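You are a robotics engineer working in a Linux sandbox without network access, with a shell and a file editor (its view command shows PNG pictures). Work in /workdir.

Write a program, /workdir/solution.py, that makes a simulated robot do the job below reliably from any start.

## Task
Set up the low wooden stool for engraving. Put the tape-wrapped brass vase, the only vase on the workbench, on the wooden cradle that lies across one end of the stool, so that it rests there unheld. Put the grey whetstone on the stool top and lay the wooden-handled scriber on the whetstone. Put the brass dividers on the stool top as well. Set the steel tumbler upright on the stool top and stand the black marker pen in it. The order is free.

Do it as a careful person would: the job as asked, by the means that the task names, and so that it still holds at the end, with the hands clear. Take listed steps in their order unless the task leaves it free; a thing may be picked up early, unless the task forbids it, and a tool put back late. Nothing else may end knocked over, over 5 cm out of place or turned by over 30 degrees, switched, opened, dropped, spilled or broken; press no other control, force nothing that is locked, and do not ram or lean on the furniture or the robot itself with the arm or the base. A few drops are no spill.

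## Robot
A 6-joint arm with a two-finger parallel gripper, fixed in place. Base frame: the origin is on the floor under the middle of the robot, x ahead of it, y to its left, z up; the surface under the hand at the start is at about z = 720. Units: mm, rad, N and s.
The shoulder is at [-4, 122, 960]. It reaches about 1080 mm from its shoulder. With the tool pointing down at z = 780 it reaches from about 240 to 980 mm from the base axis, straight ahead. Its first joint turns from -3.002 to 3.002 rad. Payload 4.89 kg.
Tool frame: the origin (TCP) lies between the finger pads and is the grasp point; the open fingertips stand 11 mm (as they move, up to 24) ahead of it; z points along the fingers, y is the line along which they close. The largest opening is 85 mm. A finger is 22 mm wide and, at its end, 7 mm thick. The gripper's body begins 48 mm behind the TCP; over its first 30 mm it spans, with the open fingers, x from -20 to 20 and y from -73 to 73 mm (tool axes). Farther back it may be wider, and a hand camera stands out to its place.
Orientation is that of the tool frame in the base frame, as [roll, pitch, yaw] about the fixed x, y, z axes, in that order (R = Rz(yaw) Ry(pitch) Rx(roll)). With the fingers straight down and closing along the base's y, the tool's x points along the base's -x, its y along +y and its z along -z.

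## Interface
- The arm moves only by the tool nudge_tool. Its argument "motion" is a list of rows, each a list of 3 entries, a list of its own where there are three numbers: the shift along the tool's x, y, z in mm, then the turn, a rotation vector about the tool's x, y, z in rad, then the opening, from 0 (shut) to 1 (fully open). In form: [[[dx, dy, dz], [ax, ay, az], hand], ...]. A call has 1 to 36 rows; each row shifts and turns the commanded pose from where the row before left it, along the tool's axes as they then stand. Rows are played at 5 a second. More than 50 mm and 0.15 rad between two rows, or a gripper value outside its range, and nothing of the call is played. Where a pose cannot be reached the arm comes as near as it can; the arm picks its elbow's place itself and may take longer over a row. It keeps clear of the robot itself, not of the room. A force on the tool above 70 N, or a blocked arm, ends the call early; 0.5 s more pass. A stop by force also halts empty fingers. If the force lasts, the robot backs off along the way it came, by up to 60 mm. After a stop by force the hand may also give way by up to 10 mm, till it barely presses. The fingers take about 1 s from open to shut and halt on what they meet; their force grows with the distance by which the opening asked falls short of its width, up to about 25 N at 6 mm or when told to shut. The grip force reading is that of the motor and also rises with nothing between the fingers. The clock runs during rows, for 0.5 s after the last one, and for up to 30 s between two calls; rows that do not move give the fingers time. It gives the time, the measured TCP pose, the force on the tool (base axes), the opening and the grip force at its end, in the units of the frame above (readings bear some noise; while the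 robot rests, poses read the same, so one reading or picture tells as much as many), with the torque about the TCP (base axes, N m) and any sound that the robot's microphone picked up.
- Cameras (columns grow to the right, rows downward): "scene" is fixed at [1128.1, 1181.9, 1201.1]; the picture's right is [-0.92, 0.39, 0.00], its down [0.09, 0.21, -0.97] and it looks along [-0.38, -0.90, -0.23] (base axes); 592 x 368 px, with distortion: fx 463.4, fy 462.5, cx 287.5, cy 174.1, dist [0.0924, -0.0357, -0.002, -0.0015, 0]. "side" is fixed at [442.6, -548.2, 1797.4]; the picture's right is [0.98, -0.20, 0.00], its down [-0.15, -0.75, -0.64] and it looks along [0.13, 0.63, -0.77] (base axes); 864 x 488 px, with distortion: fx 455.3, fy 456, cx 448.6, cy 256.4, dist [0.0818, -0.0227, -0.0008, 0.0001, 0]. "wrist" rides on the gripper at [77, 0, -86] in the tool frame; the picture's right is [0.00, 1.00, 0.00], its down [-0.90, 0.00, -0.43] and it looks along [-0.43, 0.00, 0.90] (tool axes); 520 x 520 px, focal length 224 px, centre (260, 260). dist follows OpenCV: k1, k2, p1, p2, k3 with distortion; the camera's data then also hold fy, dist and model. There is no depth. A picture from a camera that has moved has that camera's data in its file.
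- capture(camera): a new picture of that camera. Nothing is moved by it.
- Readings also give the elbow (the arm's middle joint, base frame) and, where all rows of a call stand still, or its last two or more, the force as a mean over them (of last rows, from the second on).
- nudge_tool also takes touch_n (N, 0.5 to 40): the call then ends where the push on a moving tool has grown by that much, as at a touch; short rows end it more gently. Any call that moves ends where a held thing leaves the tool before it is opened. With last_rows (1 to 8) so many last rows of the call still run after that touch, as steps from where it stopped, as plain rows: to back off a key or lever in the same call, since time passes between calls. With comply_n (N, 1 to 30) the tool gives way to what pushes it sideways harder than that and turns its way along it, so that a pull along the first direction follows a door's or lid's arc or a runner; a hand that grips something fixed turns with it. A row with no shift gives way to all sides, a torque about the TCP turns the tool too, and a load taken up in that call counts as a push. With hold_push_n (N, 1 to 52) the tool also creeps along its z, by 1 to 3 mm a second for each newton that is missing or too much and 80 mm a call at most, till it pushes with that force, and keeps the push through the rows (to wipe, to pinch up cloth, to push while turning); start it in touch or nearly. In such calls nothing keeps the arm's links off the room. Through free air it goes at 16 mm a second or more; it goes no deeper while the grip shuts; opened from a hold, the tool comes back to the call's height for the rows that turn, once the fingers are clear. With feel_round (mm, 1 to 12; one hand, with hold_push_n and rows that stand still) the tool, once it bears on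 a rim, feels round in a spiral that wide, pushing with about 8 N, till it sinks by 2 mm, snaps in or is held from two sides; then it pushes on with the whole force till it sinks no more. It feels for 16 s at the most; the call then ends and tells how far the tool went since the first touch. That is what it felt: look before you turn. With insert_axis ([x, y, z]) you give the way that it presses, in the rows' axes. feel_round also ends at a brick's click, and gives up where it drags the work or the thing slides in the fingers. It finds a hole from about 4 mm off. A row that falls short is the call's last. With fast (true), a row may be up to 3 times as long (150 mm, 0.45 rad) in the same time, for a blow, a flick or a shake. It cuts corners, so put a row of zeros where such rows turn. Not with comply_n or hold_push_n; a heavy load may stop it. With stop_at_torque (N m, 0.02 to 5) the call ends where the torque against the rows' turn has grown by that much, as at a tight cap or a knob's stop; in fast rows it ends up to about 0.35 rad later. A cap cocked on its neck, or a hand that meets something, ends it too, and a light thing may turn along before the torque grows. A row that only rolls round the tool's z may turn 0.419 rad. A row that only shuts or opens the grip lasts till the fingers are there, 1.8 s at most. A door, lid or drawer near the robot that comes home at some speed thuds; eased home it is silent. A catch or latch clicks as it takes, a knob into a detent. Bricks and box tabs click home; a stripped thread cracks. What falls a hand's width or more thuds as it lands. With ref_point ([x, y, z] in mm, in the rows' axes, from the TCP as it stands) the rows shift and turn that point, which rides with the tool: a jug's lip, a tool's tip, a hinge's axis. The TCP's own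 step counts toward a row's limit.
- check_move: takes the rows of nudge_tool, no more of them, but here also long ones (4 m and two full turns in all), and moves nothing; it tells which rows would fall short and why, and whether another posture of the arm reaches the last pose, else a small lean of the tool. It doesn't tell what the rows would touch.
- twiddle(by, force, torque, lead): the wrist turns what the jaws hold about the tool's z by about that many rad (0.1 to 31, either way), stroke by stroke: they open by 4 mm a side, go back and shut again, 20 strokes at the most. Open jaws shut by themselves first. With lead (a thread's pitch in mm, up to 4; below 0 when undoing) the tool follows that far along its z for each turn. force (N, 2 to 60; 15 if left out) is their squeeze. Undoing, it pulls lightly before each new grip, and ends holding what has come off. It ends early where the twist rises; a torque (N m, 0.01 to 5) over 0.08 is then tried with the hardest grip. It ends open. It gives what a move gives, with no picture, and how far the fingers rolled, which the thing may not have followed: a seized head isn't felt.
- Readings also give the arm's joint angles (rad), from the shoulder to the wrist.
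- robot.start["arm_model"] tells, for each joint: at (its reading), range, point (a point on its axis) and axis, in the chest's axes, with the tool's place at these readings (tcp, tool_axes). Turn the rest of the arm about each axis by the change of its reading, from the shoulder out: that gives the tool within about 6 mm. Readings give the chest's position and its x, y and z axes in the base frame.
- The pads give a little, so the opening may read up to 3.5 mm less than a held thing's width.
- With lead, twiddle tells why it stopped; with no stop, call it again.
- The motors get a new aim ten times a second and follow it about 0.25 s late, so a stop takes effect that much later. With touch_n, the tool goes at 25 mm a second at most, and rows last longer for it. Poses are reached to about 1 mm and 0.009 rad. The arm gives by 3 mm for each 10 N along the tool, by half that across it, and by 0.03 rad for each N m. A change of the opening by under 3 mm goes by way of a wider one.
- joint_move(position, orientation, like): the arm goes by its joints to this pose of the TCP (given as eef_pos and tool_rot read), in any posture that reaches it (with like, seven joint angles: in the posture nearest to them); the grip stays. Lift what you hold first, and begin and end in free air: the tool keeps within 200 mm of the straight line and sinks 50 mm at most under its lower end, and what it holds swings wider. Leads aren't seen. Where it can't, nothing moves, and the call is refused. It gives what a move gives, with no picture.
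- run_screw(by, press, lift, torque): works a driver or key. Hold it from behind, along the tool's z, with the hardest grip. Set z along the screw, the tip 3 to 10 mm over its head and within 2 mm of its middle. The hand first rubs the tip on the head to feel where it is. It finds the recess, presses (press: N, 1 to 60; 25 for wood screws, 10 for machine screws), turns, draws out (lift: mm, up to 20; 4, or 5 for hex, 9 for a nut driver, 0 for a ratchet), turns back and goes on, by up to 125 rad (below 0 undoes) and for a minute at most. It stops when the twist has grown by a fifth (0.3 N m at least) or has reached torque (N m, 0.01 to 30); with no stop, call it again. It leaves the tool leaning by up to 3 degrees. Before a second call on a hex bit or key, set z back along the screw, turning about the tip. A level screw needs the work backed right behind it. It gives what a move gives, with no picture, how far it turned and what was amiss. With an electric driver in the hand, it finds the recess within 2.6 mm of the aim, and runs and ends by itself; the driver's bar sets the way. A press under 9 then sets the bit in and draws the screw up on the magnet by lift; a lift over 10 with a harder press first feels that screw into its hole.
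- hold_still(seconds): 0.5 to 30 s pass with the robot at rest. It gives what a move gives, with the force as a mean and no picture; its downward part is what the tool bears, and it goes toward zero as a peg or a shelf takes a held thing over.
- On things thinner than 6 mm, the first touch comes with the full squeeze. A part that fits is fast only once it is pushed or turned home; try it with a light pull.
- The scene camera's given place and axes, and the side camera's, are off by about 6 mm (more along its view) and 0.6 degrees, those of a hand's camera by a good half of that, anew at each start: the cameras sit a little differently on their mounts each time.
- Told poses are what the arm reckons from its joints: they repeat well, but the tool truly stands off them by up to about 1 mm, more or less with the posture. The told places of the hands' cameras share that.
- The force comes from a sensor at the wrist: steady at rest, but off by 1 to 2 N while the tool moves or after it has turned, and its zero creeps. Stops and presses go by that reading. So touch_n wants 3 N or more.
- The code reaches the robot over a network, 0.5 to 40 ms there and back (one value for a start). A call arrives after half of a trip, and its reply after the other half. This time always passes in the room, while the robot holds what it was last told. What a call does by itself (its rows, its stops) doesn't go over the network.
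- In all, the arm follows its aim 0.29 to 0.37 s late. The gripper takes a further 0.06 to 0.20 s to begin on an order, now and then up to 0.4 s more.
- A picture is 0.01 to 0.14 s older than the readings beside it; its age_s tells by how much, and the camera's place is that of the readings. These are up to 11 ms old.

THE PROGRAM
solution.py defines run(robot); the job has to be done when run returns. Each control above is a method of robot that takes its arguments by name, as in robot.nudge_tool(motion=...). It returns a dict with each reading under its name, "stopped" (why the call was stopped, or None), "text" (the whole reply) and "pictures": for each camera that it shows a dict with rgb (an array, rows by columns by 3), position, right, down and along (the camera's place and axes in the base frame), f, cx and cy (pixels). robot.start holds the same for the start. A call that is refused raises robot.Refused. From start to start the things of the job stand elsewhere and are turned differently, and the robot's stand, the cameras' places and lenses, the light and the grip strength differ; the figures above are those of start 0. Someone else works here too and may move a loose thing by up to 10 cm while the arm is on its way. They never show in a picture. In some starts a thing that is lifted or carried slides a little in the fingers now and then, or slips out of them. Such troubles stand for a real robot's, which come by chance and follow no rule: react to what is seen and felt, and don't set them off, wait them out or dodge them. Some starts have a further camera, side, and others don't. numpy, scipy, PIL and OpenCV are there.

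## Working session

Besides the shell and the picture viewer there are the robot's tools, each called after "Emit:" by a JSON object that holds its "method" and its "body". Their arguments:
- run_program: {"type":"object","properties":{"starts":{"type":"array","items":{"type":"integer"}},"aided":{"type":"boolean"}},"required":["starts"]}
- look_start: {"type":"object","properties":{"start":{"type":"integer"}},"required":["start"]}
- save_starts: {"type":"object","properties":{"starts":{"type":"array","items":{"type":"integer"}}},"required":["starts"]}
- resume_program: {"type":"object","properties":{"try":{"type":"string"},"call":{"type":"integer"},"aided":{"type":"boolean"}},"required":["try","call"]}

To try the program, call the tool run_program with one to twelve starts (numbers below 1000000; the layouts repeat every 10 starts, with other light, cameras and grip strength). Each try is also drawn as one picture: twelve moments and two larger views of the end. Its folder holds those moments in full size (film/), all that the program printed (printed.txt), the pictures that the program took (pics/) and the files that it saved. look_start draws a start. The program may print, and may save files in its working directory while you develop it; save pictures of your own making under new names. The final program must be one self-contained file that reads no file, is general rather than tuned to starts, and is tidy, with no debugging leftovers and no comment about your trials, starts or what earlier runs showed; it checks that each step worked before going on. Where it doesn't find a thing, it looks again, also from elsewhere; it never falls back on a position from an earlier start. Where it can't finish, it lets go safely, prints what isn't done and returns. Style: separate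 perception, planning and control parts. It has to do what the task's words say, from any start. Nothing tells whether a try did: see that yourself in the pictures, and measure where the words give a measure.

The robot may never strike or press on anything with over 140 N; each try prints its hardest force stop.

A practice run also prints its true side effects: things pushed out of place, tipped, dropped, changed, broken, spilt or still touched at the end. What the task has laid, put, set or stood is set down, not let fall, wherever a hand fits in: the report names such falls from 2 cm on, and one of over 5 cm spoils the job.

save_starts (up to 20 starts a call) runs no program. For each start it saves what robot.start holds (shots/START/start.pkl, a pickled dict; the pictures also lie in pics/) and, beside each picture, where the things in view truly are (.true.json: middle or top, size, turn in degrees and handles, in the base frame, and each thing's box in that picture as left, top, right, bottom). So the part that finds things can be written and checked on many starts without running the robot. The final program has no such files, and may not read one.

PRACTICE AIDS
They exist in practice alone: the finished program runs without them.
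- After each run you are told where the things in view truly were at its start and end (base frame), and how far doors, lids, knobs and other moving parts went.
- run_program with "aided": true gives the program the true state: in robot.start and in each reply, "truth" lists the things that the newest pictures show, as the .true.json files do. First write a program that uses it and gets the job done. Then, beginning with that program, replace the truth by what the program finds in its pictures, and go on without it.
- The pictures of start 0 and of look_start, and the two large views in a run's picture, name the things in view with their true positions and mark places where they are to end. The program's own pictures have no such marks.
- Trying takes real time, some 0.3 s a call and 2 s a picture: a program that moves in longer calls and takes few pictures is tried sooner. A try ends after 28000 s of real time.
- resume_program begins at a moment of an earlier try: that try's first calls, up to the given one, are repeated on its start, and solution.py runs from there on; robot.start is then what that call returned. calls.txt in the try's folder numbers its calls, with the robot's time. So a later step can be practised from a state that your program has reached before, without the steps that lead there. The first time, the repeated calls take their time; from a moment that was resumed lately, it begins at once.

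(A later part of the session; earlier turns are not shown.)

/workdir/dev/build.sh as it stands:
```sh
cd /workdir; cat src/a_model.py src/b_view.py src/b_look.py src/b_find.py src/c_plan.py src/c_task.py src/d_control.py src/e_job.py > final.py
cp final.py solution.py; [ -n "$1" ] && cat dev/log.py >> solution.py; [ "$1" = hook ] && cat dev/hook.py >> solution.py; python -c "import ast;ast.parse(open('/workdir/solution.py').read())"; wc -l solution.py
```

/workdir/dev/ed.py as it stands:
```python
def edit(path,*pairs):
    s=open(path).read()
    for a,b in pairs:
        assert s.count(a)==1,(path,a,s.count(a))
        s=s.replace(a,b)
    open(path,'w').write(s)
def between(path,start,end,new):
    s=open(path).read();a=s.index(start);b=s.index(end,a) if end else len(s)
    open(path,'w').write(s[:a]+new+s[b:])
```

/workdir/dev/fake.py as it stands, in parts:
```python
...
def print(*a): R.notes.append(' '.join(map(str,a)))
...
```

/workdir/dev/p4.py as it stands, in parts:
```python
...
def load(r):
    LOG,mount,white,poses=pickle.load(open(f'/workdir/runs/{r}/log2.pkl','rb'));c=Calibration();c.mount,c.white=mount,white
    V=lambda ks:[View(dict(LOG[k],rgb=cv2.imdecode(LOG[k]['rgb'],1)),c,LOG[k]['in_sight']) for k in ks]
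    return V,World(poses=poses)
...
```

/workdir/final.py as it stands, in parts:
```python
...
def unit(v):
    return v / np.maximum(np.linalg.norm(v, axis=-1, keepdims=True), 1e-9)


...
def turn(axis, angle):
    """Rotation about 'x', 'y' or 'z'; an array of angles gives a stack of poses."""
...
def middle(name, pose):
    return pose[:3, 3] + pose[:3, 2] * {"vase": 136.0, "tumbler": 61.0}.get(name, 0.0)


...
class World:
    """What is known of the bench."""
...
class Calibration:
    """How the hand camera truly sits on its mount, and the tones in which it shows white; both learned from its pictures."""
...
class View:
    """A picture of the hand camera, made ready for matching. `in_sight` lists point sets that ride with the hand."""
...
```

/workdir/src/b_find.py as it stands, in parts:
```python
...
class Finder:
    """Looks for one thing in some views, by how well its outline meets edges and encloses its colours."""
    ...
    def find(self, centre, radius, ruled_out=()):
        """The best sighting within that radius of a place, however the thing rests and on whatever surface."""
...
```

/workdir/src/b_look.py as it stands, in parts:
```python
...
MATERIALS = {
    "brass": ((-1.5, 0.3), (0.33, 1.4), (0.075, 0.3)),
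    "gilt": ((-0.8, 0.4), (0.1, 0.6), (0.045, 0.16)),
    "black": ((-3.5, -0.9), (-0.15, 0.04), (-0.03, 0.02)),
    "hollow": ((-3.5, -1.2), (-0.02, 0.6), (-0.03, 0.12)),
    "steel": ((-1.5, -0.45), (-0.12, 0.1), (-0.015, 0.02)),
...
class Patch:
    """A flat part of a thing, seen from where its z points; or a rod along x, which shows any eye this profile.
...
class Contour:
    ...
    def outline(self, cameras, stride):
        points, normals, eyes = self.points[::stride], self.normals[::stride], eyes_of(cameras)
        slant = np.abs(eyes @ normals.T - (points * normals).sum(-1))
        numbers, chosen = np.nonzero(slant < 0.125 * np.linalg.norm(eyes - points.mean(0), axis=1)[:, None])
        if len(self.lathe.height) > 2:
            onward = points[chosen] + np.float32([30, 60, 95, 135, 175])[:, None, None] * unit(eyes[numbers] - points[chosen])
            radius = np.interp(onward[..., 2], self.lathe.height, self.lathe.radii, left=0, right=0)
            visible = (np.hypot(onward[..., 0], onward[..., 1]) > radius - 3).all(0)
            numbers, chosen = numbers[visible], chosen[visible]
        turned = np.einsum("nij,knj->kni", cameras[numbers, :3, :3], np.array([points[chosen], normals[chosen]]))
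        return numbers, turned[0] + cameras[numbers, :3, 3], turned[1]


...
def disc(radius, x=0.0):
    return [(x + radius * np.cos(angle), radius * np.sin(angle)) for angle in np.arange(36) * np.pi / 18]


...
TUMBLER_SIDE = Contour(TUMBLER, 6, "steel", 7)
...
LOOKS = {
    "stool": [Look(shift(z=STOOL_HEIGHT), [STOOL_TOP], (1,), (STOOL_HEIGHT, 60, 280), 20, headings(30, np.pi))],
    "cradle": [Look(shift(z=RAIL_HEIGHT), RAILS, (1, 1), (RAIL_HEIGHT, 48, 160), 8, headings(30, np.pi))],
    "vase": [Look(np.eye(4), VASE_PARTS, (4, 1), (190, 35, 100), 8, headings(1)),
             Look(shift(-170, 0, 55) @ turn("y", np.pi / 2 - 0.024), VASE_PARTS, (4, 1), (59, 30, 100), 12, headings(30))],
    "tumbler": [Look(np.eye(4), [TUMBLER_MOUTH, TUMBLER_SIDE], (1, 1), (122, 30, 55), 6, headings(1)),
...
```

Emit:
{"method": "run_program", "body": {"starts": [32,40,41,42,43,44], "aided": true}}

```text
start 32: the program ran to its end; ended at 461 s after 190 calls; force stops 0; side effects: tumbler tipped; picture: runs/024_start32/film.png
truly, at the start (base frame, mm): tape-wrapped brass vase middle [377.0, 13.0, 856.0], turned 61.0 degrees; wooden vase cradle middle [807.0, 606.0, 994.0], turned 135.0 degrees; whetstone middle [110.0, 445.0, 732.0], turned 95.0 degrees; stool top top [646.0, 428.0, 975.0], turned 135.0 degrees; engraving scriber middle [666.0, 541.0, 980.0], turned -125.0 degrees; brass dividers middle [413.0, 232.0, 726.0], turned 100.0 degrees; steel tumbler middle [80.0, 709.0, 781.0], turned 118.0 degrees; marker pen middle [209.0, 383.0, 728.0], turned -135.0 degrees
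truly, at the end (base frame, mm): tape-wrapped brass vase middle [795.0, 599.0, 1149.0], turned -74.0 degrees; wooden vase cradle middle [807.0, 606.0, 994.0], turned 135.0 degrees; whetstone middle [561.0, 416.0, 987.0], turned 135.0 degrees; stool top top [646.0, 428.0, 975.0], turned 135.0 degrees; engraving scriber middle [561.0, 414.0, 1005.0], turned -135.0 degrees; brass dividers middle [684.0, 368.0, 979.0], turned 45.0 degrees; steel tumbler middle [56.0, 626.0, 781.0], turned -24.0 degrees; marker pen middle [209.0, 383.0, 728.0], turned -135.0 degrees; dividers leg middle [662.0, 340.0, 979.0], turned to -0.0 degrees (shut 0.0, open 70.0); grey cord middle [836.0, 494.0, 993.0]; low work stool middle [696.0, 478.0, 853.0], turned 135.0 degrees; sliding cradle bar middle [829.0, 624.0, 994.0], slid to 0.0 (shut 0.0, open 35.0)
truly, parts that move: dividers leg turns from 0 (shut) to 70 (open) degrees: 0 at the start, 0 to 0 on the way, -0 at the end; sliding cradle bar slides from 0 (shut) to 35 (open) mm: -0 at the start, -0 to -0 on the way, 0 at the end; kitchen scale tare button slides from 0 (shut) to 2 (open) mm: -0 at the start, -0 to -0 on the way, -0 at the end
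dividers: it slipped out of the fingers
tumbler: it slipped out of the fingers
tumbler: it slipped out of the fingers
tumbler: no place to park the tumbler
tumbler: no place to park the tumbler
tumbler: no place to park the tumbler
tumbler: no place to park the tumbler
Not done: the tumbler is not on the stool; the pen is not in the tumbler

start 40: the program ran to its end; ended at 410 s after 167 calls; force stops 0; side effects: none; picture: runs/024_start40/film.png
truly, at the start (base frame, mm): tape-wrapped brass vase middle [374.0, -169.0, 856.0], turned -136.0 degrees; wooden vase cradle middle [999.0, 158.0, 994.0], turned 90.0 degrees; whetstone middle [404.0, 274.0, 732.0], turned 59.0 degrees; stool top top [760.0, 146.0, 975.0], turned 90.0 degrees; engraving scriber middle [853.0, 212.0, 980.0], turned -170.0 degrees; brass dividers middle [401.0, 105.0, 724.0], turned -16.0 degrees; steel tumbler middle [772.0, 630.0, 781.0], turned -57.0 degrees; marker pen middle [419.0, 423.0, 728.0], turned -180.0 degrees
truly, at the end (base frame, mm): tape-wrapped brass vase middle [982.0, 155.0, 1149.0], turned 104.0 degrees; wooden vase cradle middle [999.0, 158.0, 994.0], turned 90.0 degrees; whetstone middle [690.0, 196.0, 987.0], turned 90.0 degrees; stool top top [760.0, 146.0, 975.0], turned 90.0 degrees; engraving scriber middle [688.0, 196.0, 1005.0], turned 180.0 degrees; brass dividers middle [744.0, 72.0, 979.0], turned 0.0 degrees; steel tumbler middle [813.0, 159.0, 1036.0], turned -75.0 degrees; marker pen middle [822.0, 158.0, 1025.0], turned -28.0 degrees; marker cap middle [835.0, 153.0, 1062.0], turned -28.0 degrees; dividers leg middle [710.0, 68.0, 979.0], turned to 0.0 degrees (shut 0.0, open 70.0); low work stool middle [830.0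, 146.0, 853.0], turned 90.0 degrees; grey cord middle [940.0, 59.0, 993.0]; sliding cradle bar middle [1027.0, 156.0, 994.0], slid to 0.1 (shut 0.0, open 35.0)
truly, parts that move: dividers leg turns from 0 (shut) to 70 (open) degrees: 0 at the start, 0 to 0 on the way, 0 at the end; sliding cradle bar slides from 0 (shut) to 35 (open) mm: -0 at the start, -0 to 0.1 on the way, 0.1 at the end; tiny key turns from -40 (shut) to 40 (open) degrees: -0 at the start, -0 to -0 on the way, -0 at the end; cycle key turns from -40 (shut) to 40 (open) degrees: 0 at the start, 0 to 0 on the way, 0 at the end
dividers: the fingers did not close on it properly
The stool is set up.

start 41: the program ran to its end; ended at 463 s after 184 calls; force stops 0; side effects: none; picture: runs/024_start41/film.png
truly, at the start (base frame, mm): tape-wrapped brass vase middle [417.0, 120.0, 856.0], turned -22.0 degrees; wooden vase cradle middle [949.0, 208.0, 994.0], turned 90.0 degrees; whetstone middle [402.0, 364.0, 732.0], turned -93.0 degrees; stool top top [710.0, 196.0, 975.0], turned 90.0 degrees; engraving scriber middle [803.0, 262.0, 980.0], turned -170.0 degrees; brass dividers middle [276.0, 237.0, 724.0], turned 3.0 degrees; steel tumbler middle [543.0, 864.0, 781.0], turned -92.0 degrees; marker pen middle [369.0, 473.0, 728.0], turned -180.0 degrees
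truly, at the end (base frame, mm): tape-wrapped brass vase middle [930.0, 204.0, 1149.0], turned -91.0 degrees; wooden vase cradle middle [949.0, 208.0, 994.0], turned 90.0 degrees; whetstone middle [637.0, 250.0, 987.0], turned -89.0 degrees; stool top top [710.0, 196.0, 975.0], turned 90.0 degrees; engraving scriber middle [635.0, 248.0, 1005.0], turned -179.0 degrees; brass dividers middle [693.0, 129.0, 979.0], turned 1.0 degrees; steel tumbler middle [762.0, 217.0, 1036.0], turned 76.0 degrees; marker pen middle [775.0, 215.0, 1025.0], turned -24.0 degrees; marker cap middle [785.0, 213.0, 1063.0], turned -24.0 degrees; dividers leg middle [659.0, 124.0, 979.0], turned to 0.0 degrees (shut 0.0, open 70.0); grey cord middle [890.0, 109.0, 993.0]; low work stool middle [780.0, 196.0, 853.0], turned 90.0 degrees; sliding cradle bar middle [977.0, 206.0, 994.0], slid to 0.0 (shut 0.0, open 35.0); foot end cradle nut middle [997.0, 113.0, 994.0], turned to -0.0 degrees (shut 0.0, open 10080.0)
truly, parts that move: foot end cradle nut turns from 0 (shut) to 10080 (open) degrees: 0 at the start, 0 to 0 on the way, -0 at the end; sliding cradle bar slides from 0 (shut) to 35 (open) mm: -0 at the start, -0 to -0 on the way, 0 at the end; dividers leg turns from 0 (shut) to 70 (open) degrees: 0 at the start, 0 to 0 on the way, 0 at the end; kitchen scale tare button slides from 0 (shut) to 2 (open) mm: -0 at the start, -0 to -0 on the way, -0 at the end; long silver key turns from -40 (shut) to 40 (open) degrees: 0 at the start, 0 to 0 on the way, 0 at the end
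tumbler: it slipped out of the fingers
tumbler: put down elsewhere, to be taken anew
The stool is set up.

start 42: the program ran to its end; ended at 386 s after 156 calls; force stops 0; side effects: none; picture: runs/024_start42/film.png
truly, at the start (base frame, mm): tape-wrapped brass vase middle [377.0, 13.0, 856.0], turned 61.0 degrees; wooden vase cradle middle [807.0, 606.0, 994.0], turned 135.0 degrees; whetstone middle [110.0, 445.0, 732.0], turned 95.0 degrees; stool top top [646.0, 428.0, 975.0], turned 135.0 degrees; engraving scriber middle [666.0, 541.0, 980.0], turned -125.0 degrees; brass dividers middle [413.0, 232.0, 726.0], turned 100.0 degrees; steel tumbler middle [80.0, 709.0, 781.0], turned 118.0 degrees; marker pen middle [209.0, 383.0, 728.0], turned -135.0 degrees
truly, at the end (base frame, mm): tape-wrapped brass vase middle [792.0, 595.0, 1149.0], turned -74.0 degrees; wooden vase cradle middle [807.0, 606.0, 994.0], turned 135.0 degrees; whetstone middle [560.0, 415.0, 987.0], turned 135.0 degrees; stool top top [646.0, 428.0, 975.0], turned 135.0 degrees; engraving scriber middle [560.0, 413.0, 1005.0], turned -135.0 degrees; brass dividers middle [685.0, 368.0, 979.0], turned 45.0 degrees; steel tumbler middle [671.0, 478.0, 1036.0], turned 64.0 degrees; marker pen middle [683.0, 483.0, 1025.0], turned 20.0 degrees; marker cap middle [694.0, 485.0, 1063.0], turned 20.0 degrees; dividers leg middle [663.0, 340.0, 979.0], turned to 0.0 degrees (shut 0.0, open 70.0); grey cord middle [836.0, 494.0, 993.0]; low work stool middle [696.0, 478.0, 853.0], turned 135.0 degrees; sliding cradle bar middle [829.0, 624.0, 994.0], slid to 0.1 (shut 0.0, open 35.0); foot end cradle nut middle [908.0, 573.0, 994.0], turned to 0.0 degrees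 (shut 0.0, open 10080.0); neck end cradle nut middle [779.0, 703.0, 994.0], turned to 0.0 degrees (shut 0.0, open 10080.0)
truly, parts that move: dividers leg turns from 0 (shut) to 70 (open) degrees: 0 at the start, 0 to 0 on the way, 0 at the end; sliding cradle bar slides from 0 (shut) to 35 (open) mm: -0 at the start, -0 to 0.1 on the way, 0.1 at the end; neck end cradle nut turns from 0 (shut) to 10080 (open) degrees: 0 at the start, 0 to 0 on the way, 0 at the end; foot end cradle nut turns from 0 (shut) to 10080 (open) degrees: 0 at the start, 0 to 0 on the way, 0 at the end
The stool is set up.

start 43: the program ran to its end; ended at 458 s after 184 calls; force stops 0; side effects: none; picture: runs/024_start43/film.png
truly, at the start (base frame, mm): tape-wrapped brass vase middle [346.0, -24.0, 856.0], turned -97.0 degrees; wooden vase cradle middle [949.0, 207.0, 994.0], turned 90.0 degrees; whetstone middle [264.0, 512.0, 732.0], turned -140.0 degrees; stool top top [710.0, 196.0, 975.0], turned 90.0 degrees; engraving scriber middle [803.0, 262.0, 980.0], turned -170.0 degrees; brass dividers middle [237.0, 221.0, 724.0], turned -78.0 degrees; steel tumbler middle [664.0, 624.0, 781.0], turned -161.0 degrees; marker pen middle [369.0, 473.0, 728.0], turned -180.0 degrees
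truly, at the end (base frame, mm): tape-wrapped brass vase middle [933.0, 205.0, 1149.0], turned 164.0 degrees; wooden vase cradle middle [949.0, 207.0, 994.0], turned 90.0 degrees; whetstone middle [640.0, 247.0, 987.0], turned 89.0 degrees; stool top top [710.0, 196.0, 975.0], turned 90.0 degrees; engraving scriber middle [638.0, 248.0, 1005.0], turned -180.0 degrees; brass dividers middle [693.0, 124.0, 979.0], turned -1.0 degrees; steel tumbler middle [761.0, 210.0, 1036.0], turned 179.0 degrees; marker pen middle [773.0, 209.0, 1025.0], turned -25.0 degrees; marker cap middle [784.0, 205.0, 1063.0], turned -25.0 degrees; dividers leg middle [658.0, 120.0, 979.0], turned to 0.0 degrees (shut 0.0, open 70.0); grey cord middle [890.0, 108.0, 993.0]; low work stool middle [780.0, 196.0, 853.0], turned 90.0 degrees; sliding cradle bar middle [978.0, 205.0, 994.0], slid to 0.0 (shut 0.0, open 35.0)
truly, parts that move: sliding cradle bar slides from 0 (shut) to 35 (open) mm: -0 at the start, -0 to -0 on the way, 0 at the end; dividers leg turns from 0 (shut) to 70 (open) degrees: 0 at the start, 0 to 0 on the way, 0 at the end; cycle key turns from -40 (shut) to 40 (open) degrees: 0 at the start, 0 to 0 on the way, 0 at the end
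whetstone: it slipped out of the fingers
scriber: the fingers did not close on it properly
The stool is set up.

start 44: the program ran to its end; ended at 423 s after 169 calls; force stops 0; side effects: none; picture: runs/024_start44/film.png
truly, at the start (base frame, mm): tape-wrapped brass vase middle [459.0, -156.0, 856.0], turned 114.0 degrees; wooden vase cradle middle [999.0, 208.0, 994.0], turned 90.0 degrees; whetstone middle [340.0, 458.0, 732.0], turned 103.0 degrees; stool top top [760.0, 196.0, 975.0], turned 90.0 degrees; engraving scriber middle [853.0, 262.0, 980.0], turned -170.0 degrees; brass dividers middle [366.0, 127.0, 724.0], turned -18.0 degrees; steel tumbler middle [705.0, 586.0, 781.0], turned -157.0 degrees; marker pen middle [419.0, 473.0, 728.0], turned -180.0 degrees
truly, at the end (base frame, mm): tape-wrapped brass vase middle [980.0, 205.0, 1149.0], turned 14.0 degrees; wooden vase cradle middle [999.0, 208.0, 994.0], turned 90.0 degrees; whetstone middle [692.0, 247.0, 987.0], turned 90.0 degrees; stool top top [760.0, 196.0, 975.0], turned 90.0 degrees; engraving scriber middle [690.0, 247.0, 1005.0], turned 180.0 degrees; brass dividers middle [745.0, 124.0, 979.0], turned 0.0 degrees; steel tumbler middle [814.0, 211.0, 1036.0], turned -156.0 degrees; marker pen middle [823.0, 210.0, 1025.0], turned -23.0 degrees; marker cap middle [836.0, 208.0, 1062.0], turned -23.0 degrees; dividers leg middle [711.0, 120.0, 979.0], turned to 0.0 degrees (shut 0.0, open 70.0); low work stool middle [830.0, 196.0, 853.0], turned 90.0 degrees; grey cord middle [940.0, 109.0, 993.0]; sliding cradle bar middle [1027.0, 206.0, 994.0], slid to 0.0 (shut 0.0, open 35.0)
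truly, parts that move: dividers leg turns from 0 (shut) to 70 (open) degrees: 0 at the start, 0 to 0 on the way, 0 at the end; sliding cradle bar slides from 0 (shut) to 35 (open) mm: -0 at the start, -0 to -0 on the way, 0 at the end
whetstone: the fingers did not close on it properly
The stool is set up.
```

```bash
cd /workdir && sed -n '/== tumbler try 1/,$p' runs/024_start32/out.txt | cut -c1-220 | head -70; grep -H "BAD\|truth moved\|STOP\|>>>" runs/024*/out.txt | cut -c1-230
```

```text
== tumbler try 1 t302 real 659
    find tumbler pic42 n2 r168 score 0.62 [ 78.5 708.4 781. ] up 1.0 err [-1.5 -0.6  0. ] tilt 0 2s
    go 0 [106.3 630.4 786. ] z [-0.3  0.9 -0.3] flip t325 15s
    track tumbler pic43 n1 near 0.48 far 0.48 [ 78.9 710.3 781. ] up 1.0 err [-1.1  1.3  0. ] tilt 0
    grasp cost 0 open 85.0 z [-0.3  0.9 -0.3] q [ 1.   0.7  2.   0.7 -0.7 -0.4] 20s
    feel False off [-0.3 -0.5 -0.5] F [0.2, 0.1, -0.2] w 85.0
    grip 0 -> 68.4 at [ 77.7 709.6 761.5]
    play raised it slipped out of the fingers [ 77.5 708.8 806.3] w 0.0
>>> tumbler: it slipped out of the fingers
    feel False off [-0.   1.   0.2] F [0.3, 0.4, 0.3] w 40.0
== tumbler try 2 t338 real 706
    go 0 [  65.9  768.4 1031.1] z [ 0.  -0.2 -1. ]  t347 10s
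      !! truth moved tumbler [ 80. 709. 781.] [ 47. 788. 757.] tilt 86
    find tumbler pic45 n2 r325 score 0.37 [ 45.1 787.3 758.7] up 0.1 err [-1.9 -0.7  1.7] tilt 86 2s
    find tumbler pic47 n2 r168 score 0.39 [ 45.9 788.2 756.2] up 0.1 err [-1.1  0.2 -0.8] tilt 86 2s
    track tumbler pic48 n1 near 0.41 far 0.41 [ 46.3 787.1 756.2] up 0.1 err [-0.7 -0.9 -0.8] tilt 86
    grasp cost 0 open 85.0 z [ 0.  -0.2 -1. ] q [1.4 0.9 0.9 1.7 1.6 2.7] 8s
    feel False off [-0.2 -0.2  0.9] F [-0.1, -0.1, -0.1] w 85.3
    grip 0 -> 68.0 at [ 51.4 769.3 753.9]
    play raised it slipped out of the fingers [ 266.1  543.9 1121.3] w 0.0
    go raised it slipped out of the fingers [ 266.1  543.9 1121.3] w 0.0
>>> tumbler: it slipped out of the fingers
    feel False off [-0.4  0.8 -0.8] F [0.7, -0.1, 0.2] w 40.0
== tumbler try 3 t381 real 763
      !! truth moved tumbler [ 47. 788. 757.] [ 56. 626. 781.] tilt 180
    find tumbler pic50 n2 r325 score 0.48 [ 54.4 624.3 781. ] up -1.0 err [-1.6 -1.7  0. ] tilt 180 3s
    find tumbler pic52 n2 r168 score 0.31 [ 45.  617.3 786. ] up -1.0 err [-11.   -8.7   5. ] tilt 180 BAD 1s
>>> tumbler: no place to park the tumbler
    feel False off [ 0.  -0.1  0.1] F [-0.2, 0.0, -0.1] w 85.3
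== tumbler try 4 t405 real 801
    find tumbler pic54 n2 r168 score 0.33 [ 54.  623.4 783.5] up -1.0 err [-2.  -2.6  2.5] tilt 180 1s
>>> tumbler: no place to park the tumbler
    feel False off [0.1 0.1 0. ] F [0.0, 0.1, -0.2] w 85.3
== tumbler try 5 t422 real 831
    find tumbler pic56 n2 r168 score 0.26 [ 43.  623.9 781. ] up -1.0 err [-13.   -2.1   0. ] tilt 180 BAD 2s
    find tumbler pic56 n1 r168 score 0.41 [ 54.  624.9 781. ] up -1.0 err [-2.  -1.1  0. ] tilt 180 1s
    find tumbler pic58 n2 r168 score 0.49 [ 54.  625.3 781. ] up -1.0 err [-2.  -0.7  0. ] tilt 180 1s
>>> tumbler: no place to park the tumbler
    feel False off [0.  0.3 0.3] F [-0.1, -0.3, 0.1] w 85.3
== tumbler try 6 t442 real 865
    find tumbler pic60 n2 r168 score 0.34 [ 44.5 621.7 786. ] up -1.0 err [-11.5  -4.3   5. ] tilt 180 BAD 1s
>>> tumbler: no place to park the tumbler
    feel False off [ 0.2  0.  -0.1] F [-0.2, 0.1, -0.2] w 85.3
    track vase pic62 n2 near 0.45 far 0.45 [ 791.7  596.7 1151.5] up 1.0 err [-3.3 -2.3  2.5] tilt 0
    track whetstone pic62 n2 near 0.67 far 0.67 [560.3 415.8 990. ] up 1.0 err [-0.7 -0.2  3. ] tilt 0
    track scriber pic62 n2 near 0.53 far 0.53 [ 561.6  415.3 1008.5] up 1.0 err [0.6 1.3 3.5] tilt 2
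    track dividers pic62 n2 near 0.53 far 0.53 [682.9 368.9 981.5] up 1.0 err [-1.1  0.9  2.5] tilt 0
>>> Not done: the tumbler is not on the stool; the pen is not in the tumbler
end real 896 t 461.4 {'stool': array([690.8, 475.7, 977.5]), 'cradle': array([ 790.3,  589.7, 1015.5]), 'vase': array([ 793.7,  597.1, 1151.5]), 'tumbler': array([ 44.5, 621.7, 786. ]), 'whetstone': array([560.3, 415.4, 
runs/024_start32/out.txt:>>> dividers: it slipped out of the fingers
runs/024_start32/out.txt:>>> tumbler: it slipped out of the fingers
runs/024_start32/out.txt:      !! truth moved tumbler [ 80. 709. 781.] [ 47. 788. 757.] tilt 86
runs/024_start32/out.txt:>>> tumbler: it slipped out of the fingers
runs/024_start32/out.txt:      !! truth moved tumbler [ 47. 788. 757.] [ 56. 626. 781.] tilt 180
runs/024_start32/out.txt:    find tumbler pic52 n2 r168 score 0.31 [ 45.  617.3 786. ] up -1.0 err [-11.   -8.7   5. ] tilt 180 BAD 1s
runs/024_start32/out.txt:>>> tumbler: no place to park the tumbler
runs/024_start32/out.txt:>>> tumbler: no place to park the tumbler
runs/024_start32/out.txt:    find tumbler pic56 n2 r168 score 0.26 [ 43.  623.9 781. ] up -1.0 err [-13.   -2.1   0. ] tilt 180 BAD 2s
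runs/024_start32/out.txt:>>> tumbler: no place to park the tumbler
runs/024_start32/out.txt:    find tumbler pic60 n2 r168 score 0.34 [ 44.5 621.7 786. ] up -1.0 err [-11.5  -4.3   5. ] tilt 180 BAD 1s
runs/024_start32/out.txt:>>> tumbler: no place to park the tumbler
runs/024_start32/out.txt:>>> Not done: the tumbler is not on the stool; the pen is not in the tumbler
runs/024_start40/out.txt:>>> dividers: the fingers did not close on it properly
runs/024_start40/out.txt:      !! truth moved dividers [401. 105. 724.] [351.  66. 724.] tilt 0
runs/024_start40/out.txt:>>> The stool is set up.
runs/024_start41/out.txt:>>> tumbler: it slipped out of the fingers
runs/024_start41/out.txt:      !! truth moved tumbler [543. 864. 781.] [721. 478. 759.] tilt 84
runs/024_start41/out.txt:>>> tumbler: put down elsewhere, to be taken anew
runs/024_start41/out.txt:      !! truth moved tumbler [721. 478. 759.] [377. 383. 756.] tilt 86
runs/024_start41/out.txt:>>> The stool is set up.
runs/024_start42/out.txt:>>> The stool is set up.
runs/024_start43/out.txt:>>> whetstone: it slipped out of the fingers
runs/024_start43/out.txt:>>> scriber: the fingers did not close on it properly
runs/024_start43/out.txt:      !! truth moved scriber [803. 262. 980.] [769. 214. 980.] tilt 2
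runs/024_start43/out.txt:>>> The stool is set up.
runs/024_start44/out.txt:    find cradle pic10 n11 r230 score 0.39 [ 975.2  238.1 1013. ] up 1.0 err [-2.8 32.1  0. ] tilt 0 BAD 7s
runs/024_start44/out.txt:>>> whetstone: the fingers did not close on it properly
runs/024_start44/out.txt:      !! truth moved whetstone [340. 458. 732.] [345. 555. 732.] tilt 0
runs/024_start44/out.txt:>>> The stool is set up.
```

View /workdir/runs/024_start32/film.png

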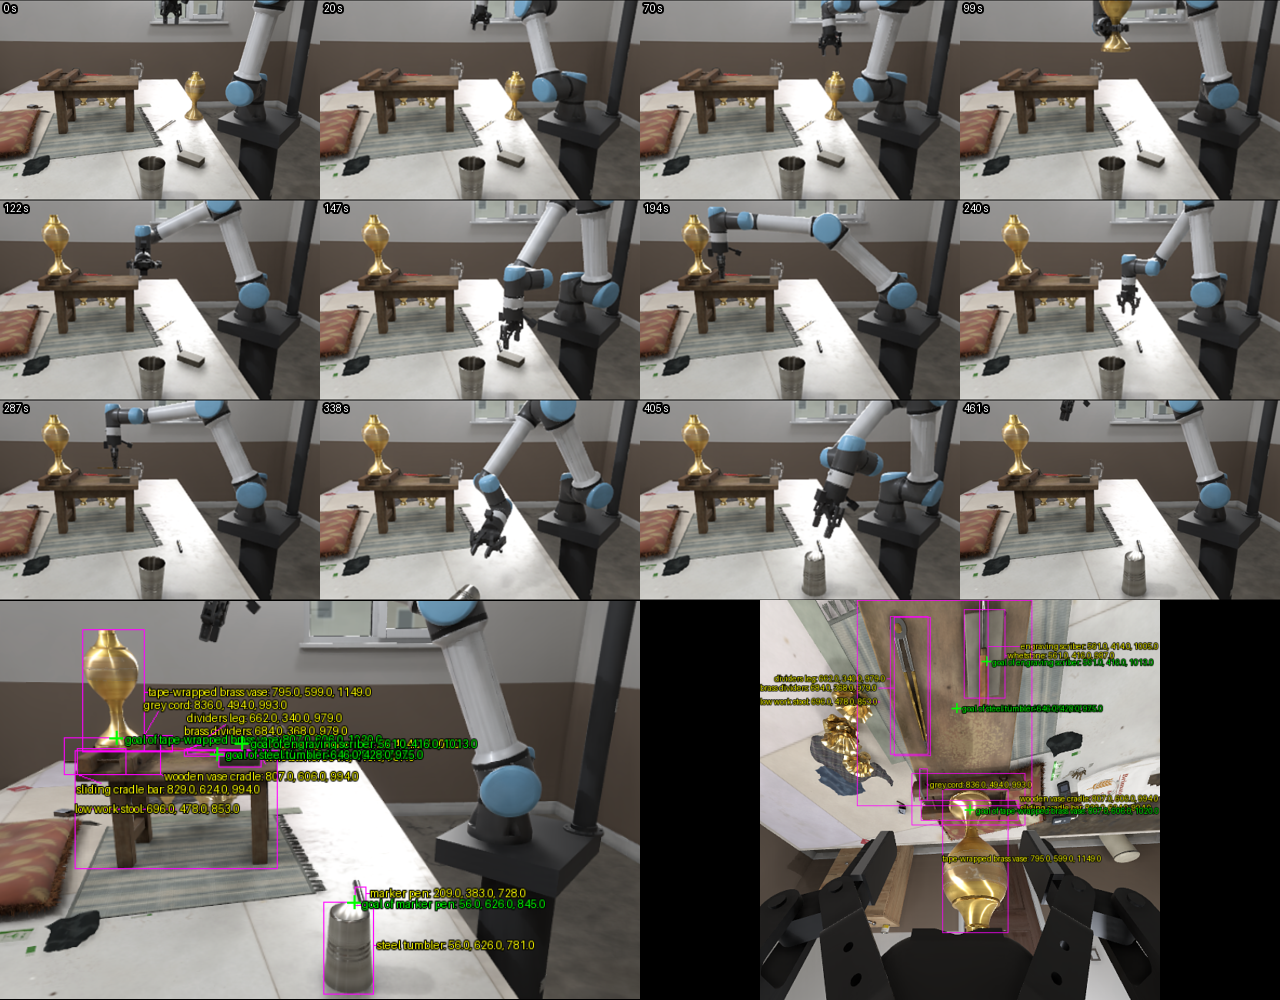

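```bash
cd /workdir && cat dev/show.py dev/p4.py && python dev/show.py 4 024_start32:49 024_start32:50 024_start32:51 024_start32:52 024_start32:53 024_start32:54 024_start32:55 024_start32:56
```

```text
import pickle,cv2,numpy as np,sys
out=[];cache={}
for a in sys.argv[2:]:
    r,k=a.split(':')
    if r not in cache: cache[r]=pickle.load(open(f'/workdir/runs/{r}/log2.pkl','rb'))[0]
    im=cv2.imdecode(cache[r][int(k)]['rgb'],1)[...,::-1].copy()[:420];cv2.putText(im,a,(5,20),0,.6,(0,0,255),2);out.append(cv2.resize(im,None,fx=.8,fy=.8,interpolation=cv2.INTER_AREA))
n=int(sys.argv[1]);out+=[out[0]*0]*(-len(out)%n)
cv2.imwrite('/tmp/m.png',np.vstack([np.hstack(out[i:i+n]) for i in range(0,len(out),n)]))
import pickle,sys,time
exec(open('/workdir/final.py').read())
np.set_printoptions(precision=0,suppress=True)
def load(r):
    LOG,mount,white,poses=pickle.load(open(f'/workdir/runs/{r}/log2.pkl','rb'));c=Calibration();c.mount,c.white=mount,white
    V=lambda ks:[View(dict(LOG[k],rgb=cv2.imdecode(LOG[k]['rgb'],1)),c,LOG[k]['in_sight']) for k in ks]
    return V,World(poses=poses)
if __name__=='__main__':
  for r,cases in {'021_start30':[((56,57),(839,732),300),((58,59),(839,732),168),((59,),(839,732),168),((58,),(839,732),168)],
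   '021_start36':[((70,71),(863,368),300),((72,73),(863,368),168),((74,),(863,368),168),((79,),(863,378),168),((81,82),(683,458),168),((83,),(683,458),168)],
   '021_start33':[((53,54),(772,335),325),((54,),(772,335),245),(range(55,66),(60,0),1050),(range(80,91),(60,0),1050),((66,67),(142,-668),168),((71,),(143,-540),168),((77,),(143,-700),245),((91,92),(376,-1002),168),((93,94),(430,-1002),168)]}.items():
    V,w=load(r)
    for ks,c,rad in cases:
        res=[];vs=V(ks)
        for b in (0,.5,.8):
            for l in LOOKS['tumbler'][1:]: l.balance=b
            s=Finder(w,'tumbler',vs).find(np.array([*c,0.]),rad);res.append(f"{s.score:.2f} {middle('tumbler',s.pose) if s.pose is not None else None}")
        print(r,ks,' | '.join(res),flush=True)
```

View /tmp/m.png

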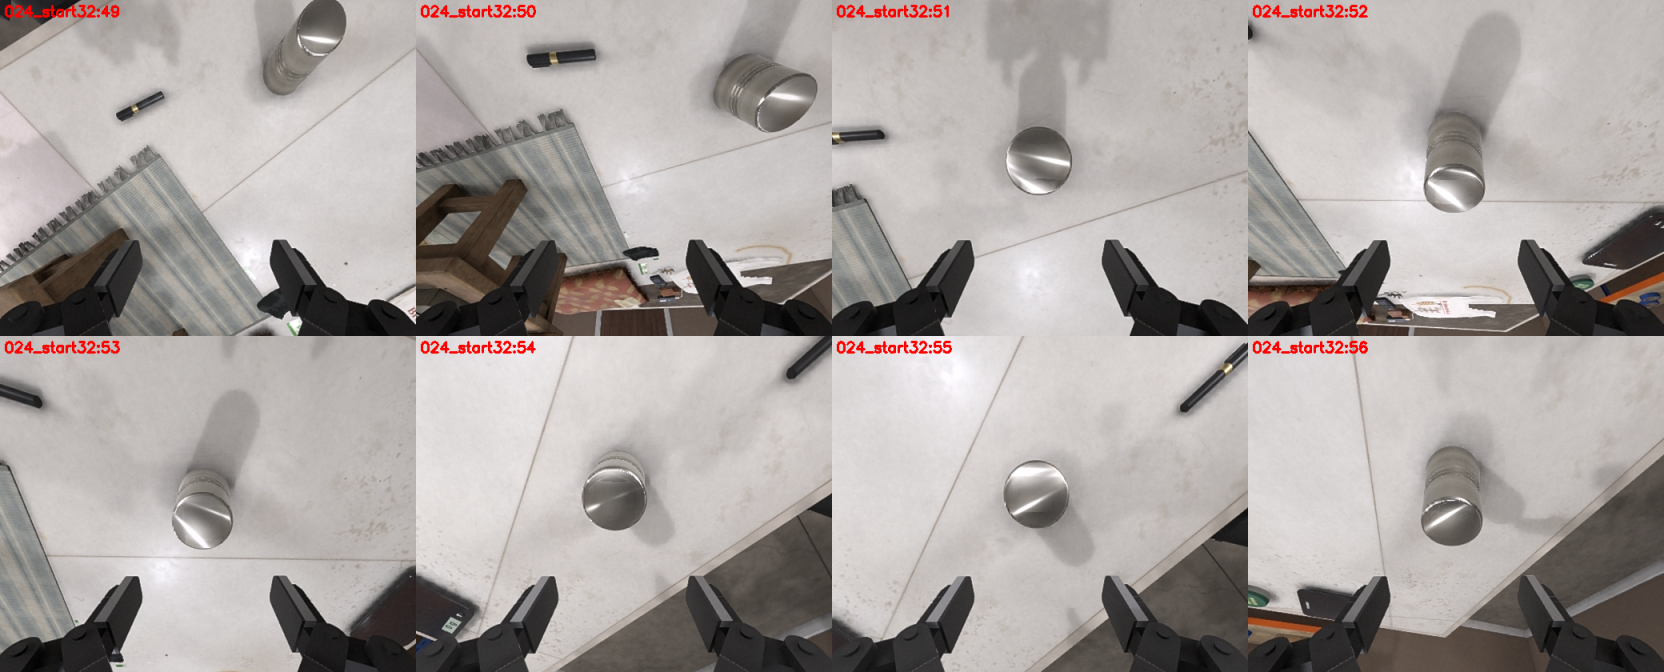

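```bash
cd /workdir && export OMP_NUM_THREADS=1 OPENBLAS_NUM_THREADS=1 && cat > dev/p5.py <<'EOF'
exec(open('/workdir/dev/p4.py').read().split("if __name__")[0])
V,w=load('024_start32')
MATERIALS['polished']=((-1.5,1.0),(-0.12,0.1),(-0.015,0.02))
sets=[(49,50),(51,52),(53,54),(55,56),(57,58),(59,60),(51,),(52,),(55,),(56,)]
VS={k:V(k) for k in sets}
base=LOOKS['tumbler'][2]
for r,mat,wt,bal in [(31,'steel',(2,1),.7),(33,'steel',(2,1),.7),(35,'steel',(2,1),.7),(31,'steel',(1,1),.7),(33,'steel',(1,1),.7),(33,'steel',(1,1),0),(33,'polished',(1,1),.7),(33,'steel',(1,2),.7)]:
    LOOKS['tumbler']=[replace(base,parts=[TUMBLER_SIDE,Patch(disc(r),mat,7,turn('y',np.pi))],weights=wt,balance=bal)]
    res=[]
    for k in sets:
        s=Finder(w,'tumbler',VS[k]).find(np.array([60,620,0.]),168);res.append(f"{s.score:.2f}/{np.linalg.norm(middle('tumbler',s.pose)-(56,626,781)):.0f}" if s.pose is not None else 'none')
    print(r,mat,wt,bal,' '.join(res),flush=True)
EOF
python dev/p5.py
```

```text
31 steel (2, 1) 0.7 0.48/2 0.31/15 0.33/4 0.26/13 0.49/2 0.34/13 0.35/15 0.50/1 0.29/15 0.41/2
33 steel (2, 1) 0.7 0.49/3 0.30/10 0.29/3 0.25/13 0.49/3 0.34/11 0.33/15 0.47/3 0.28/14 0.42/2
35 steel (2, 1) 0.7 0.45/3 0.28/10 0.27/5 0.23/14 0.45/2 0.33/10 0.31/12 0.45/3 0.26/15 0.37/6
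31 steel (1, 1) 0.7 0.45/2 0.30/13 0.36/4 0.27/3 0.45/2 0.34/4 0.35/12 0.46/1 0.30/15 0.41/2
33 steel (1, 1) 0.7 0.46/3 0.29/10 0.30/3 0.25/5 0.46/3 0.33/12 0.32/10 0.44/3 0.27/13 0.41/2
33 steel (1, 1) 0 0.53/3 0.32/15 0.36/3 0.31/6 0.51/3 0.36/7 0.39/16 0.45/3 0.32/19 0.51/2
33 polished (1, 1) 0.7 0.37/3 0.19/7 0.21/3 0.16/14 0.36/3 0.21/12 0.21/13 0.39/4 0.17/14 0.31/2
33 steel (1, 2) 0.7 0.43/3 0.29/10 0.31/2 0.28/4 0.43/3 0.34/3 0.33/8 0.40/3 0.26/15 0.41/2
```

```bash
cd /workdir && export OMP_NUM_THREADS=1 OPENBLAS_NUM_THREADS=1 && cat > dev/e6.py <<'EOF'
from ed import *
edit('src/b_look.py',("""        if len(self.lathe.height) > 2:
            onward = points[chosen] + np.float32([30, 60, 95, 135, 175])[:, None, None] * unit(eyes[numbers] - points[chosen])
            radius = np.interp(onward[..., 2], self.lathe.height, self.lathe.radii, left=0, right=0)
            visible = (np.hypot(onward[..., 0], onward[..., 1]) > radius - 3).all(0)
            numbers, chosen = numbers[visible], chosen[visible]
""","""        onward = points[chosen] + np.float32([30, 60, 95, 135, 175])[:, None, None] * unit(eyes[numbers] - points[chosen])
        radius = np.interp(onward[..., 2], self.lathe.height, self.lathe.radii, left=0, right=0)
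        visible = (np.hypot(onward[..., 0], onward[..., 1]) > radius - 3).all(0)
        numbers, chosen = numbers[visible], chosen[visible]
"""))
EOF
cp final.py /tmp/old.py; PYTHONPATH=dev python dev/e6.py && bash dev/build.sh log && python dev/p5.py
cat > dev/p6.py <<'EOF'
# re-run logged tumbler finds / tracks with a given build
import pickle,sys,re,glob,time
exec(open(sys.argv[1]).read())
np.set_printoptions(precision=0,suppress=True)
name=sys.argv[2];key={'tumbler':'tumbler','vase':'brass vase'}[name]
for r in sys.argv[3:]:
    LOG,mount,white,poses=pickle.load(open(f'/workdir/runs/{r}/log2.pkl','rb'));c=Calibration();c.mount,c.white=mount,white
    V=lambda ks:[View(dict(LOG[k],rgb=cv2.imdecode(LOG[k]['rgb'],1)),c,LOG[k]['in_sight']) for k in ks]
    out=[]
    for m in re.finditer(r'(find|track) %s pic(\d+) n(\d+)'%name,open(f'/workdir/runs/{r}/out.txt').read()):
        k,n=int(m[2]),int(m[3])
        if n>2: continue
        t=[t for t in LOG[k]['truth'] if key in t['name']]
        if not t: continue
        T=np.array(t[0]['centre']);w=World(poses={a:poses[a] for a in('stool','cradle')})
        s=Finder(w,name,V(range(k-n+1,k+1))).find(T+(9,-7,0),120)
        out.append(f"{k}n{n}t{t[0]['tilt']}:{s.score:.2f}/{np.linalg.norm((middle(name,s.pose)-T)[:2]):.0f}" if s.pose is not None else f'{k}none')
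    print(r,' '.join(out),flush=True)
EOF
R="024_start32 024_start40 024_start41 024_start42 024_start43 024_start44 021_start36 021_start39 021_start30 020_start7 020_start8"
python dev/p6.py /tmp/old.py tumbler $R > /tmp/a.txt & python dev/p6.py final.py tumbler $R > /tmp/b.txt; wait; paste -d'\n' /tmp/a.txt /tmp/b.txt
```

```text
1782 solution.py
31 steel (2, 1) 0.7 0.48/2 0.37/6 0.34/4 0.33/5 0.49/2 0.39/4 0.39/12 0.50/1 0.31/15 0.41/2
33 steel (2, 1) 0.7 0.49/3 0.34/3 0.30/3 0.30/2 0.49/3 0.38/3 0.38/16 0.47/3 0.30/18 0.42/2
35 steel (2, 1) 0.7 0.45/3 0.32/11 0.27/5 0.29/5 0.45/2 0.35/10 0.36/16 0.45/3 0.28/18 0.37/6
31 steel (1, 1) 0.7 0.45/2 0.37/3 0.36/4 0.34/3 0.45/2 0.40/4 0.38/12 0.46/1 0.31/15 0.41/2
33 steel (1, 1) 0.7 0.46/3 0.33/3 0.31/3 0.31/2 0.46/3 0.38/3 0.34/10 0.44/3 0.28/16 0.41/2
33 steel (1, 1) 0 0.53/3 0.38/3 0.37/3 0.38/2 0.51/3 0.42/3 0.43/16 0.45/3 0.35/19 0.51/2
33 polished (1, 1) 0.7 0.37/3 0.26/3 0.21/3 0.22/2 0.36/3 0.25/4 0.25/16 0.39/4 0.19/17 0.31/2
33 steel (1, 2) 0.7 0.43/3 0.33/3 0.31/3 0.32/3 0.43/3 0.39/3 0.34/8 0.40/3 0.27/16 0.41/2
024_start32 42n2t0:0.62/2 43n1t0:0.48/2 45n2t86:0.37/2 47n2t86:0.39/1 48n1t86:0.42/1 50n2t180:0.49/3 52n2t180:0.31/14 54n2t180:0.33/3 56n2t180:0.26/13 56n1t180:0.41/2 58n2t180:0.49/2 60n2t180:0.34/12
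024_start32 42n2t0:0.62/2 43n1t0:0.48/2 45n2t86:0.37/2 47n2t86:0.39/1 48n1t86:0.42/1 50n2t180:0.49/3 52n2t180:0.37/2 54n2t180:0.34/3 56n2t180:0.33/2 56n1t180:0.41/2 58n2t180:0.49/2 60n2t180:0.39/3
024_start40 40n2t0:0.61/2 41n1t0:0.46/6 44n2t0:0.46/2 48n1t0:0.40/2 50n2t0:0.41/2
024_start40 40n2t0:0.61/2 41n1t0:0.46/6 44n2t0:0.46/2 48n1t0:0.40/2 50n2t0:0.41/2
024_start41 37n2t0:0.60/1 38n1t0:0.49/1 40n2t84:0.29/0 42n2t84:0.30/1 43n1t84:0.40/2 45n2t86:0.29/4 46n1t86:0.45/0 49n2t0:0.41/2 53n1t0:0.37/1 55n2t0:0.43/2
024_start41 37n2t0:0.60/1 38n1t0:0.49/1 40n2t84:0.29/0 42n2t84:0.30/1 43n1t84:0.40/2 45n2t86:0.29/4 46n1t86:0.45/0 49n2t0:0.41/2 53n1t0:0.37/1 55n2t0:0.44/1
024_start42 37n2t0:0.64/1 38n1t0:0.49/1 41n2t0:0.43/1 45n1t0:0.39/1 47n2t0:0.39/2
024_start42 37n2t0:0.64/1 38n1t0:0.49/1 41n2t0:0.43/1 45n1t0:0.39/1 47n2t0:0.39/2
024_start43 45n2t0:0.58/1 46n1t0:0.64/2 49n2t0:0.43/2 53n1t0:0.38/1 55n2t0:0.41/2
024_start43 45n2t0:0.58/1 46n1t0:0.64/2 49n2t0:0.43/2 53n1t0:0.38/1 55n2t0:0.41/2
024_start44 42n2t0:0.59/2 43n1t0:0.58/2 46n2t0:0.41/3 50n1t0:0.41/3 52n2t0:0.40/0
024_start44 42n2t0:0.59/2 43n1t0:0.58/2 46n2t0:0.41/3 50n1t0:0.41/3 52n2t0:0.40/0
021_start36 68n2t0:0.59/0 69n1t0:0.53/2 71n2t86:0.32/4 73n2t86:0.34/1 74n1t86:0.39/6 76n2t86:0.33/1 78n2t86:0.41/1 79n1t86:0.39/6 80n1t86:0.38/7 82n2t86:0.37/0 83n1t86:0.35/0 86n2t0:0.38/1 180n2t0:0.39/1
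021_start36 68n2t0:0.59/0 69n1t0:0.53/2 71n2t86:0.32/4 73n2t86:0.34/1 74n1t86:0.39/6 76n2t86:0.33/1 78n2t86:0.41/1 79n1t86:0.39/6 80n1t86:0.38/7 82n2t86:0.37/0 83n1t86:0.35/0 86n2t0:0.38/1 180n2t0:0.39/1
021_start39 52n2t0:0.62/1 53n1t0:0.58/2 55n2t0:0.40/1 57n2t0:0.43/1 69n1t0:0.38/1 71n2t0:0.40/2
021_start39 52n2t0:0.62/1 53n1t0:0.58/2 55n2t0:0.40/1 57n2t0:0.43/1 69n1t0:0.38/1 71n2t0:0.41/2
021_start30 54n2t0:0.65/1 55n1t0:0.56/1 57n2t86:0.32/3 59n2t86:0.34/1 61n2t86:0.36/1 63n2t86:0.36/1 65n2t86:0.36/1 67n2t86:0.36/1
021_start30 54n2t0:0.65/1 55n1t0:0.56/1 57n2t86:0.32/3 59n2t86:0.34/1 61n2t86:0.36/1 63n2t86:0.36/1 65n2t86:0.36/1 67n2t86:0.36/1
020_start7 37n2t0:0.58/1 38n1t0:0.59/3 44n2t0:0.57/1 45n1t0:0.62/2 48n2t0:0.41/2 52n1t0:0.37/1 54n2t0:0.41/1
020_start7 37n2t0:0.58/1 38n1t0:0.59/3 44n2t0:0.57/1 45n1t0:0.62/2 48n2t0:0.41/2 52n1t0:0.37/1 54n2t0:0.41/1
020_start8 37n2t0:0.55/0 38n1t0:0.56/1 41n2t0:0.45/2 45n1t0:0.40/2 47n2t0:0.37/3
020_start8 37n2t0:0.55/0 38n1t0:0.56/1 41n2t0:0.45/2 45n1t0:0.40/2 47n2t0:0.37/3
```

```bash
cd /workdir && sed -n '/== tumbler try 1/,/== pen/p' runs/024_start41/out.txt | cut -c1-200; python dev/show.py 4 024_start41:39 024_start41:40 024_start41:41 024_start41:42 024_start41:43 024_start41:44 024_start41:45 024_start41:46
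```

```text
== tumbler try 1 t263 real 579
    find tumbler pic37 n2 r168 score 0.60 [543.6 864.8 781. ] up 1.0 err [0.6 0.8 0. ] tilt 0 2s
    go 0 [503.1 789.8 786.3] z [ 0.5  0.8 -0.3] flip t287 12s
    track tumbler pic38 n1 near 0.49 far 0.49 [543.3 864.9 781. ] up 1.0 err [0.3 0.9 0. ] tilt 0
    grasp cost 0 open 85.0 z [ 0.5  0.8 -0.3] q [ 0.9  1.   1.2  0.4 -1.4 -0. ] 16s
    feel False off [-0.2 -0.1 -1.3] F [0.3, 0.1, 0.3] w 84.8
    grip 0 -> 66.8 at [544.5 866.6 760.2]
    play raised it slipped out of the fingers [ 767.   525.2 1045.8] w 0.0
    go raised it slipped out of the fingers [ 767.   525.2 1045.8] w 0.0
>>> tumbler: it slipped out of the fingers
    feel False off [-1.4  2.5 -1.2] F [-0.3, -0.7, 0.2] w 40.0
== tumbler try 2 t303 real 631
    go 0 [ 710.1  480.3 1027.2] z [ 0.2  0.2 -0.9]  t312 9s
      !! truth moved tumbler [543. 864. 781.] [721. 478. 759.] tilt 84
    find tumbler pic40 n2 r325 score 0.29 [721.5 477.5 758.7] up 0.1 err [ 0.5 -0.5 -0.3] tilt 84 3s
    find tumbler pic42 n2 r168 score 0.31 [722.3 476.4 758.7] up 0.1 err [ 1.3 -1.6 -0.3] tilt 84 2s
    go 0 [709.1 528.6 830.3] z [ 0.2 -0.5 -0.9]  t336 11s
    track tumbler pic43 n1 near 0.39 far 0.39 [721.3 476.7 756.2] up 0.1 err [ 0.3 -1.3 -2.8] tilt 84
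    grasp cost 20 open 85.0 z [ 0.2 -0.5 -0.9] q [ 0.7  1.2  0.6  1.6  2.1 -0.5] 19s
    feel False off [0.7 0.5 0.4] F [-0.1, -0.2, 0.5] w 85.2
    grip 0 -> 68.8 at [725.7 487.7 758.6]
    go 0 [407.7 373.9 826.5] z [ 0.  -0.5 -0.8]  t349 5s
    feel False off [ 0.4 -0.1  0.4] F [-0.3, -0.5, -0.3] w 68.8
    feel True off [ 0.7 -0.5 14.9] F [-0.2, 0.1, -1.4] w 68.8
    grip 85.0 -> 85.2 at [408.3 373.9 758.8]
>>> tumbler: put down elsewhere, to be taken anew
== tumbler try 3 t358 real 708
      !! truth moved tumbler [721. 478. 759.] [377. 383. 756.] tilt 86
    find tumbler pic45 n2 r168 score 0.37 [376.7 382.9 756.2] up 0.1 err [-0.3 -0.1  0.2] tilt 86 2s
    track tumbler pic46 n1 near 0.45 far 0.45 [377.5 383.1 756.2] up 0.1 err [0.5 0.1 0.2] tilt 86
    grasp cost 7 open 85.0 z [ 0.2  0.2 -1. ] q [ 0.6  0.2  2.3  2.8  1.5 -0.3] 9s
    feel False off [0.7 0.7 0.2] F [0.6, 0.3, 0.0] w 85.2
    grip 0 -> 68.4 at [387.5 396.  758.2]
    go 0 [ 759.1  210.5 1089.1] z [ 0.5  0.8 -0.4]  t392 23s
    in hand off [-0.2  0.4 -0.1] tilt 1 w 68.4
    track whetstone pic47 n1 near 0.00 far 0.02 None
    track scriber pic47 n1 near 0.00 far 0.00 None
    track dividers pic47 n1 near 0.00 far 0.06 None
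    feel False off [ 0.1 -0.4  0.1] F [0.4, 0.0, -1.3] w 68.4
    feel True off [ 0.2  0.5 12.8] F [0.1, 0.6, 0.4] w 68.4
    grip 85.0 -> 85.2 at [ 760.6  211.9 1020. ]
    find tumbler pic49 n2 r168 score 0.41 [ 763.5  214.9 1036. ] up 1.0 err [ 1.5 -0.1  0. ] tilt 0 6s
== pen try 1 t408 real 788
```

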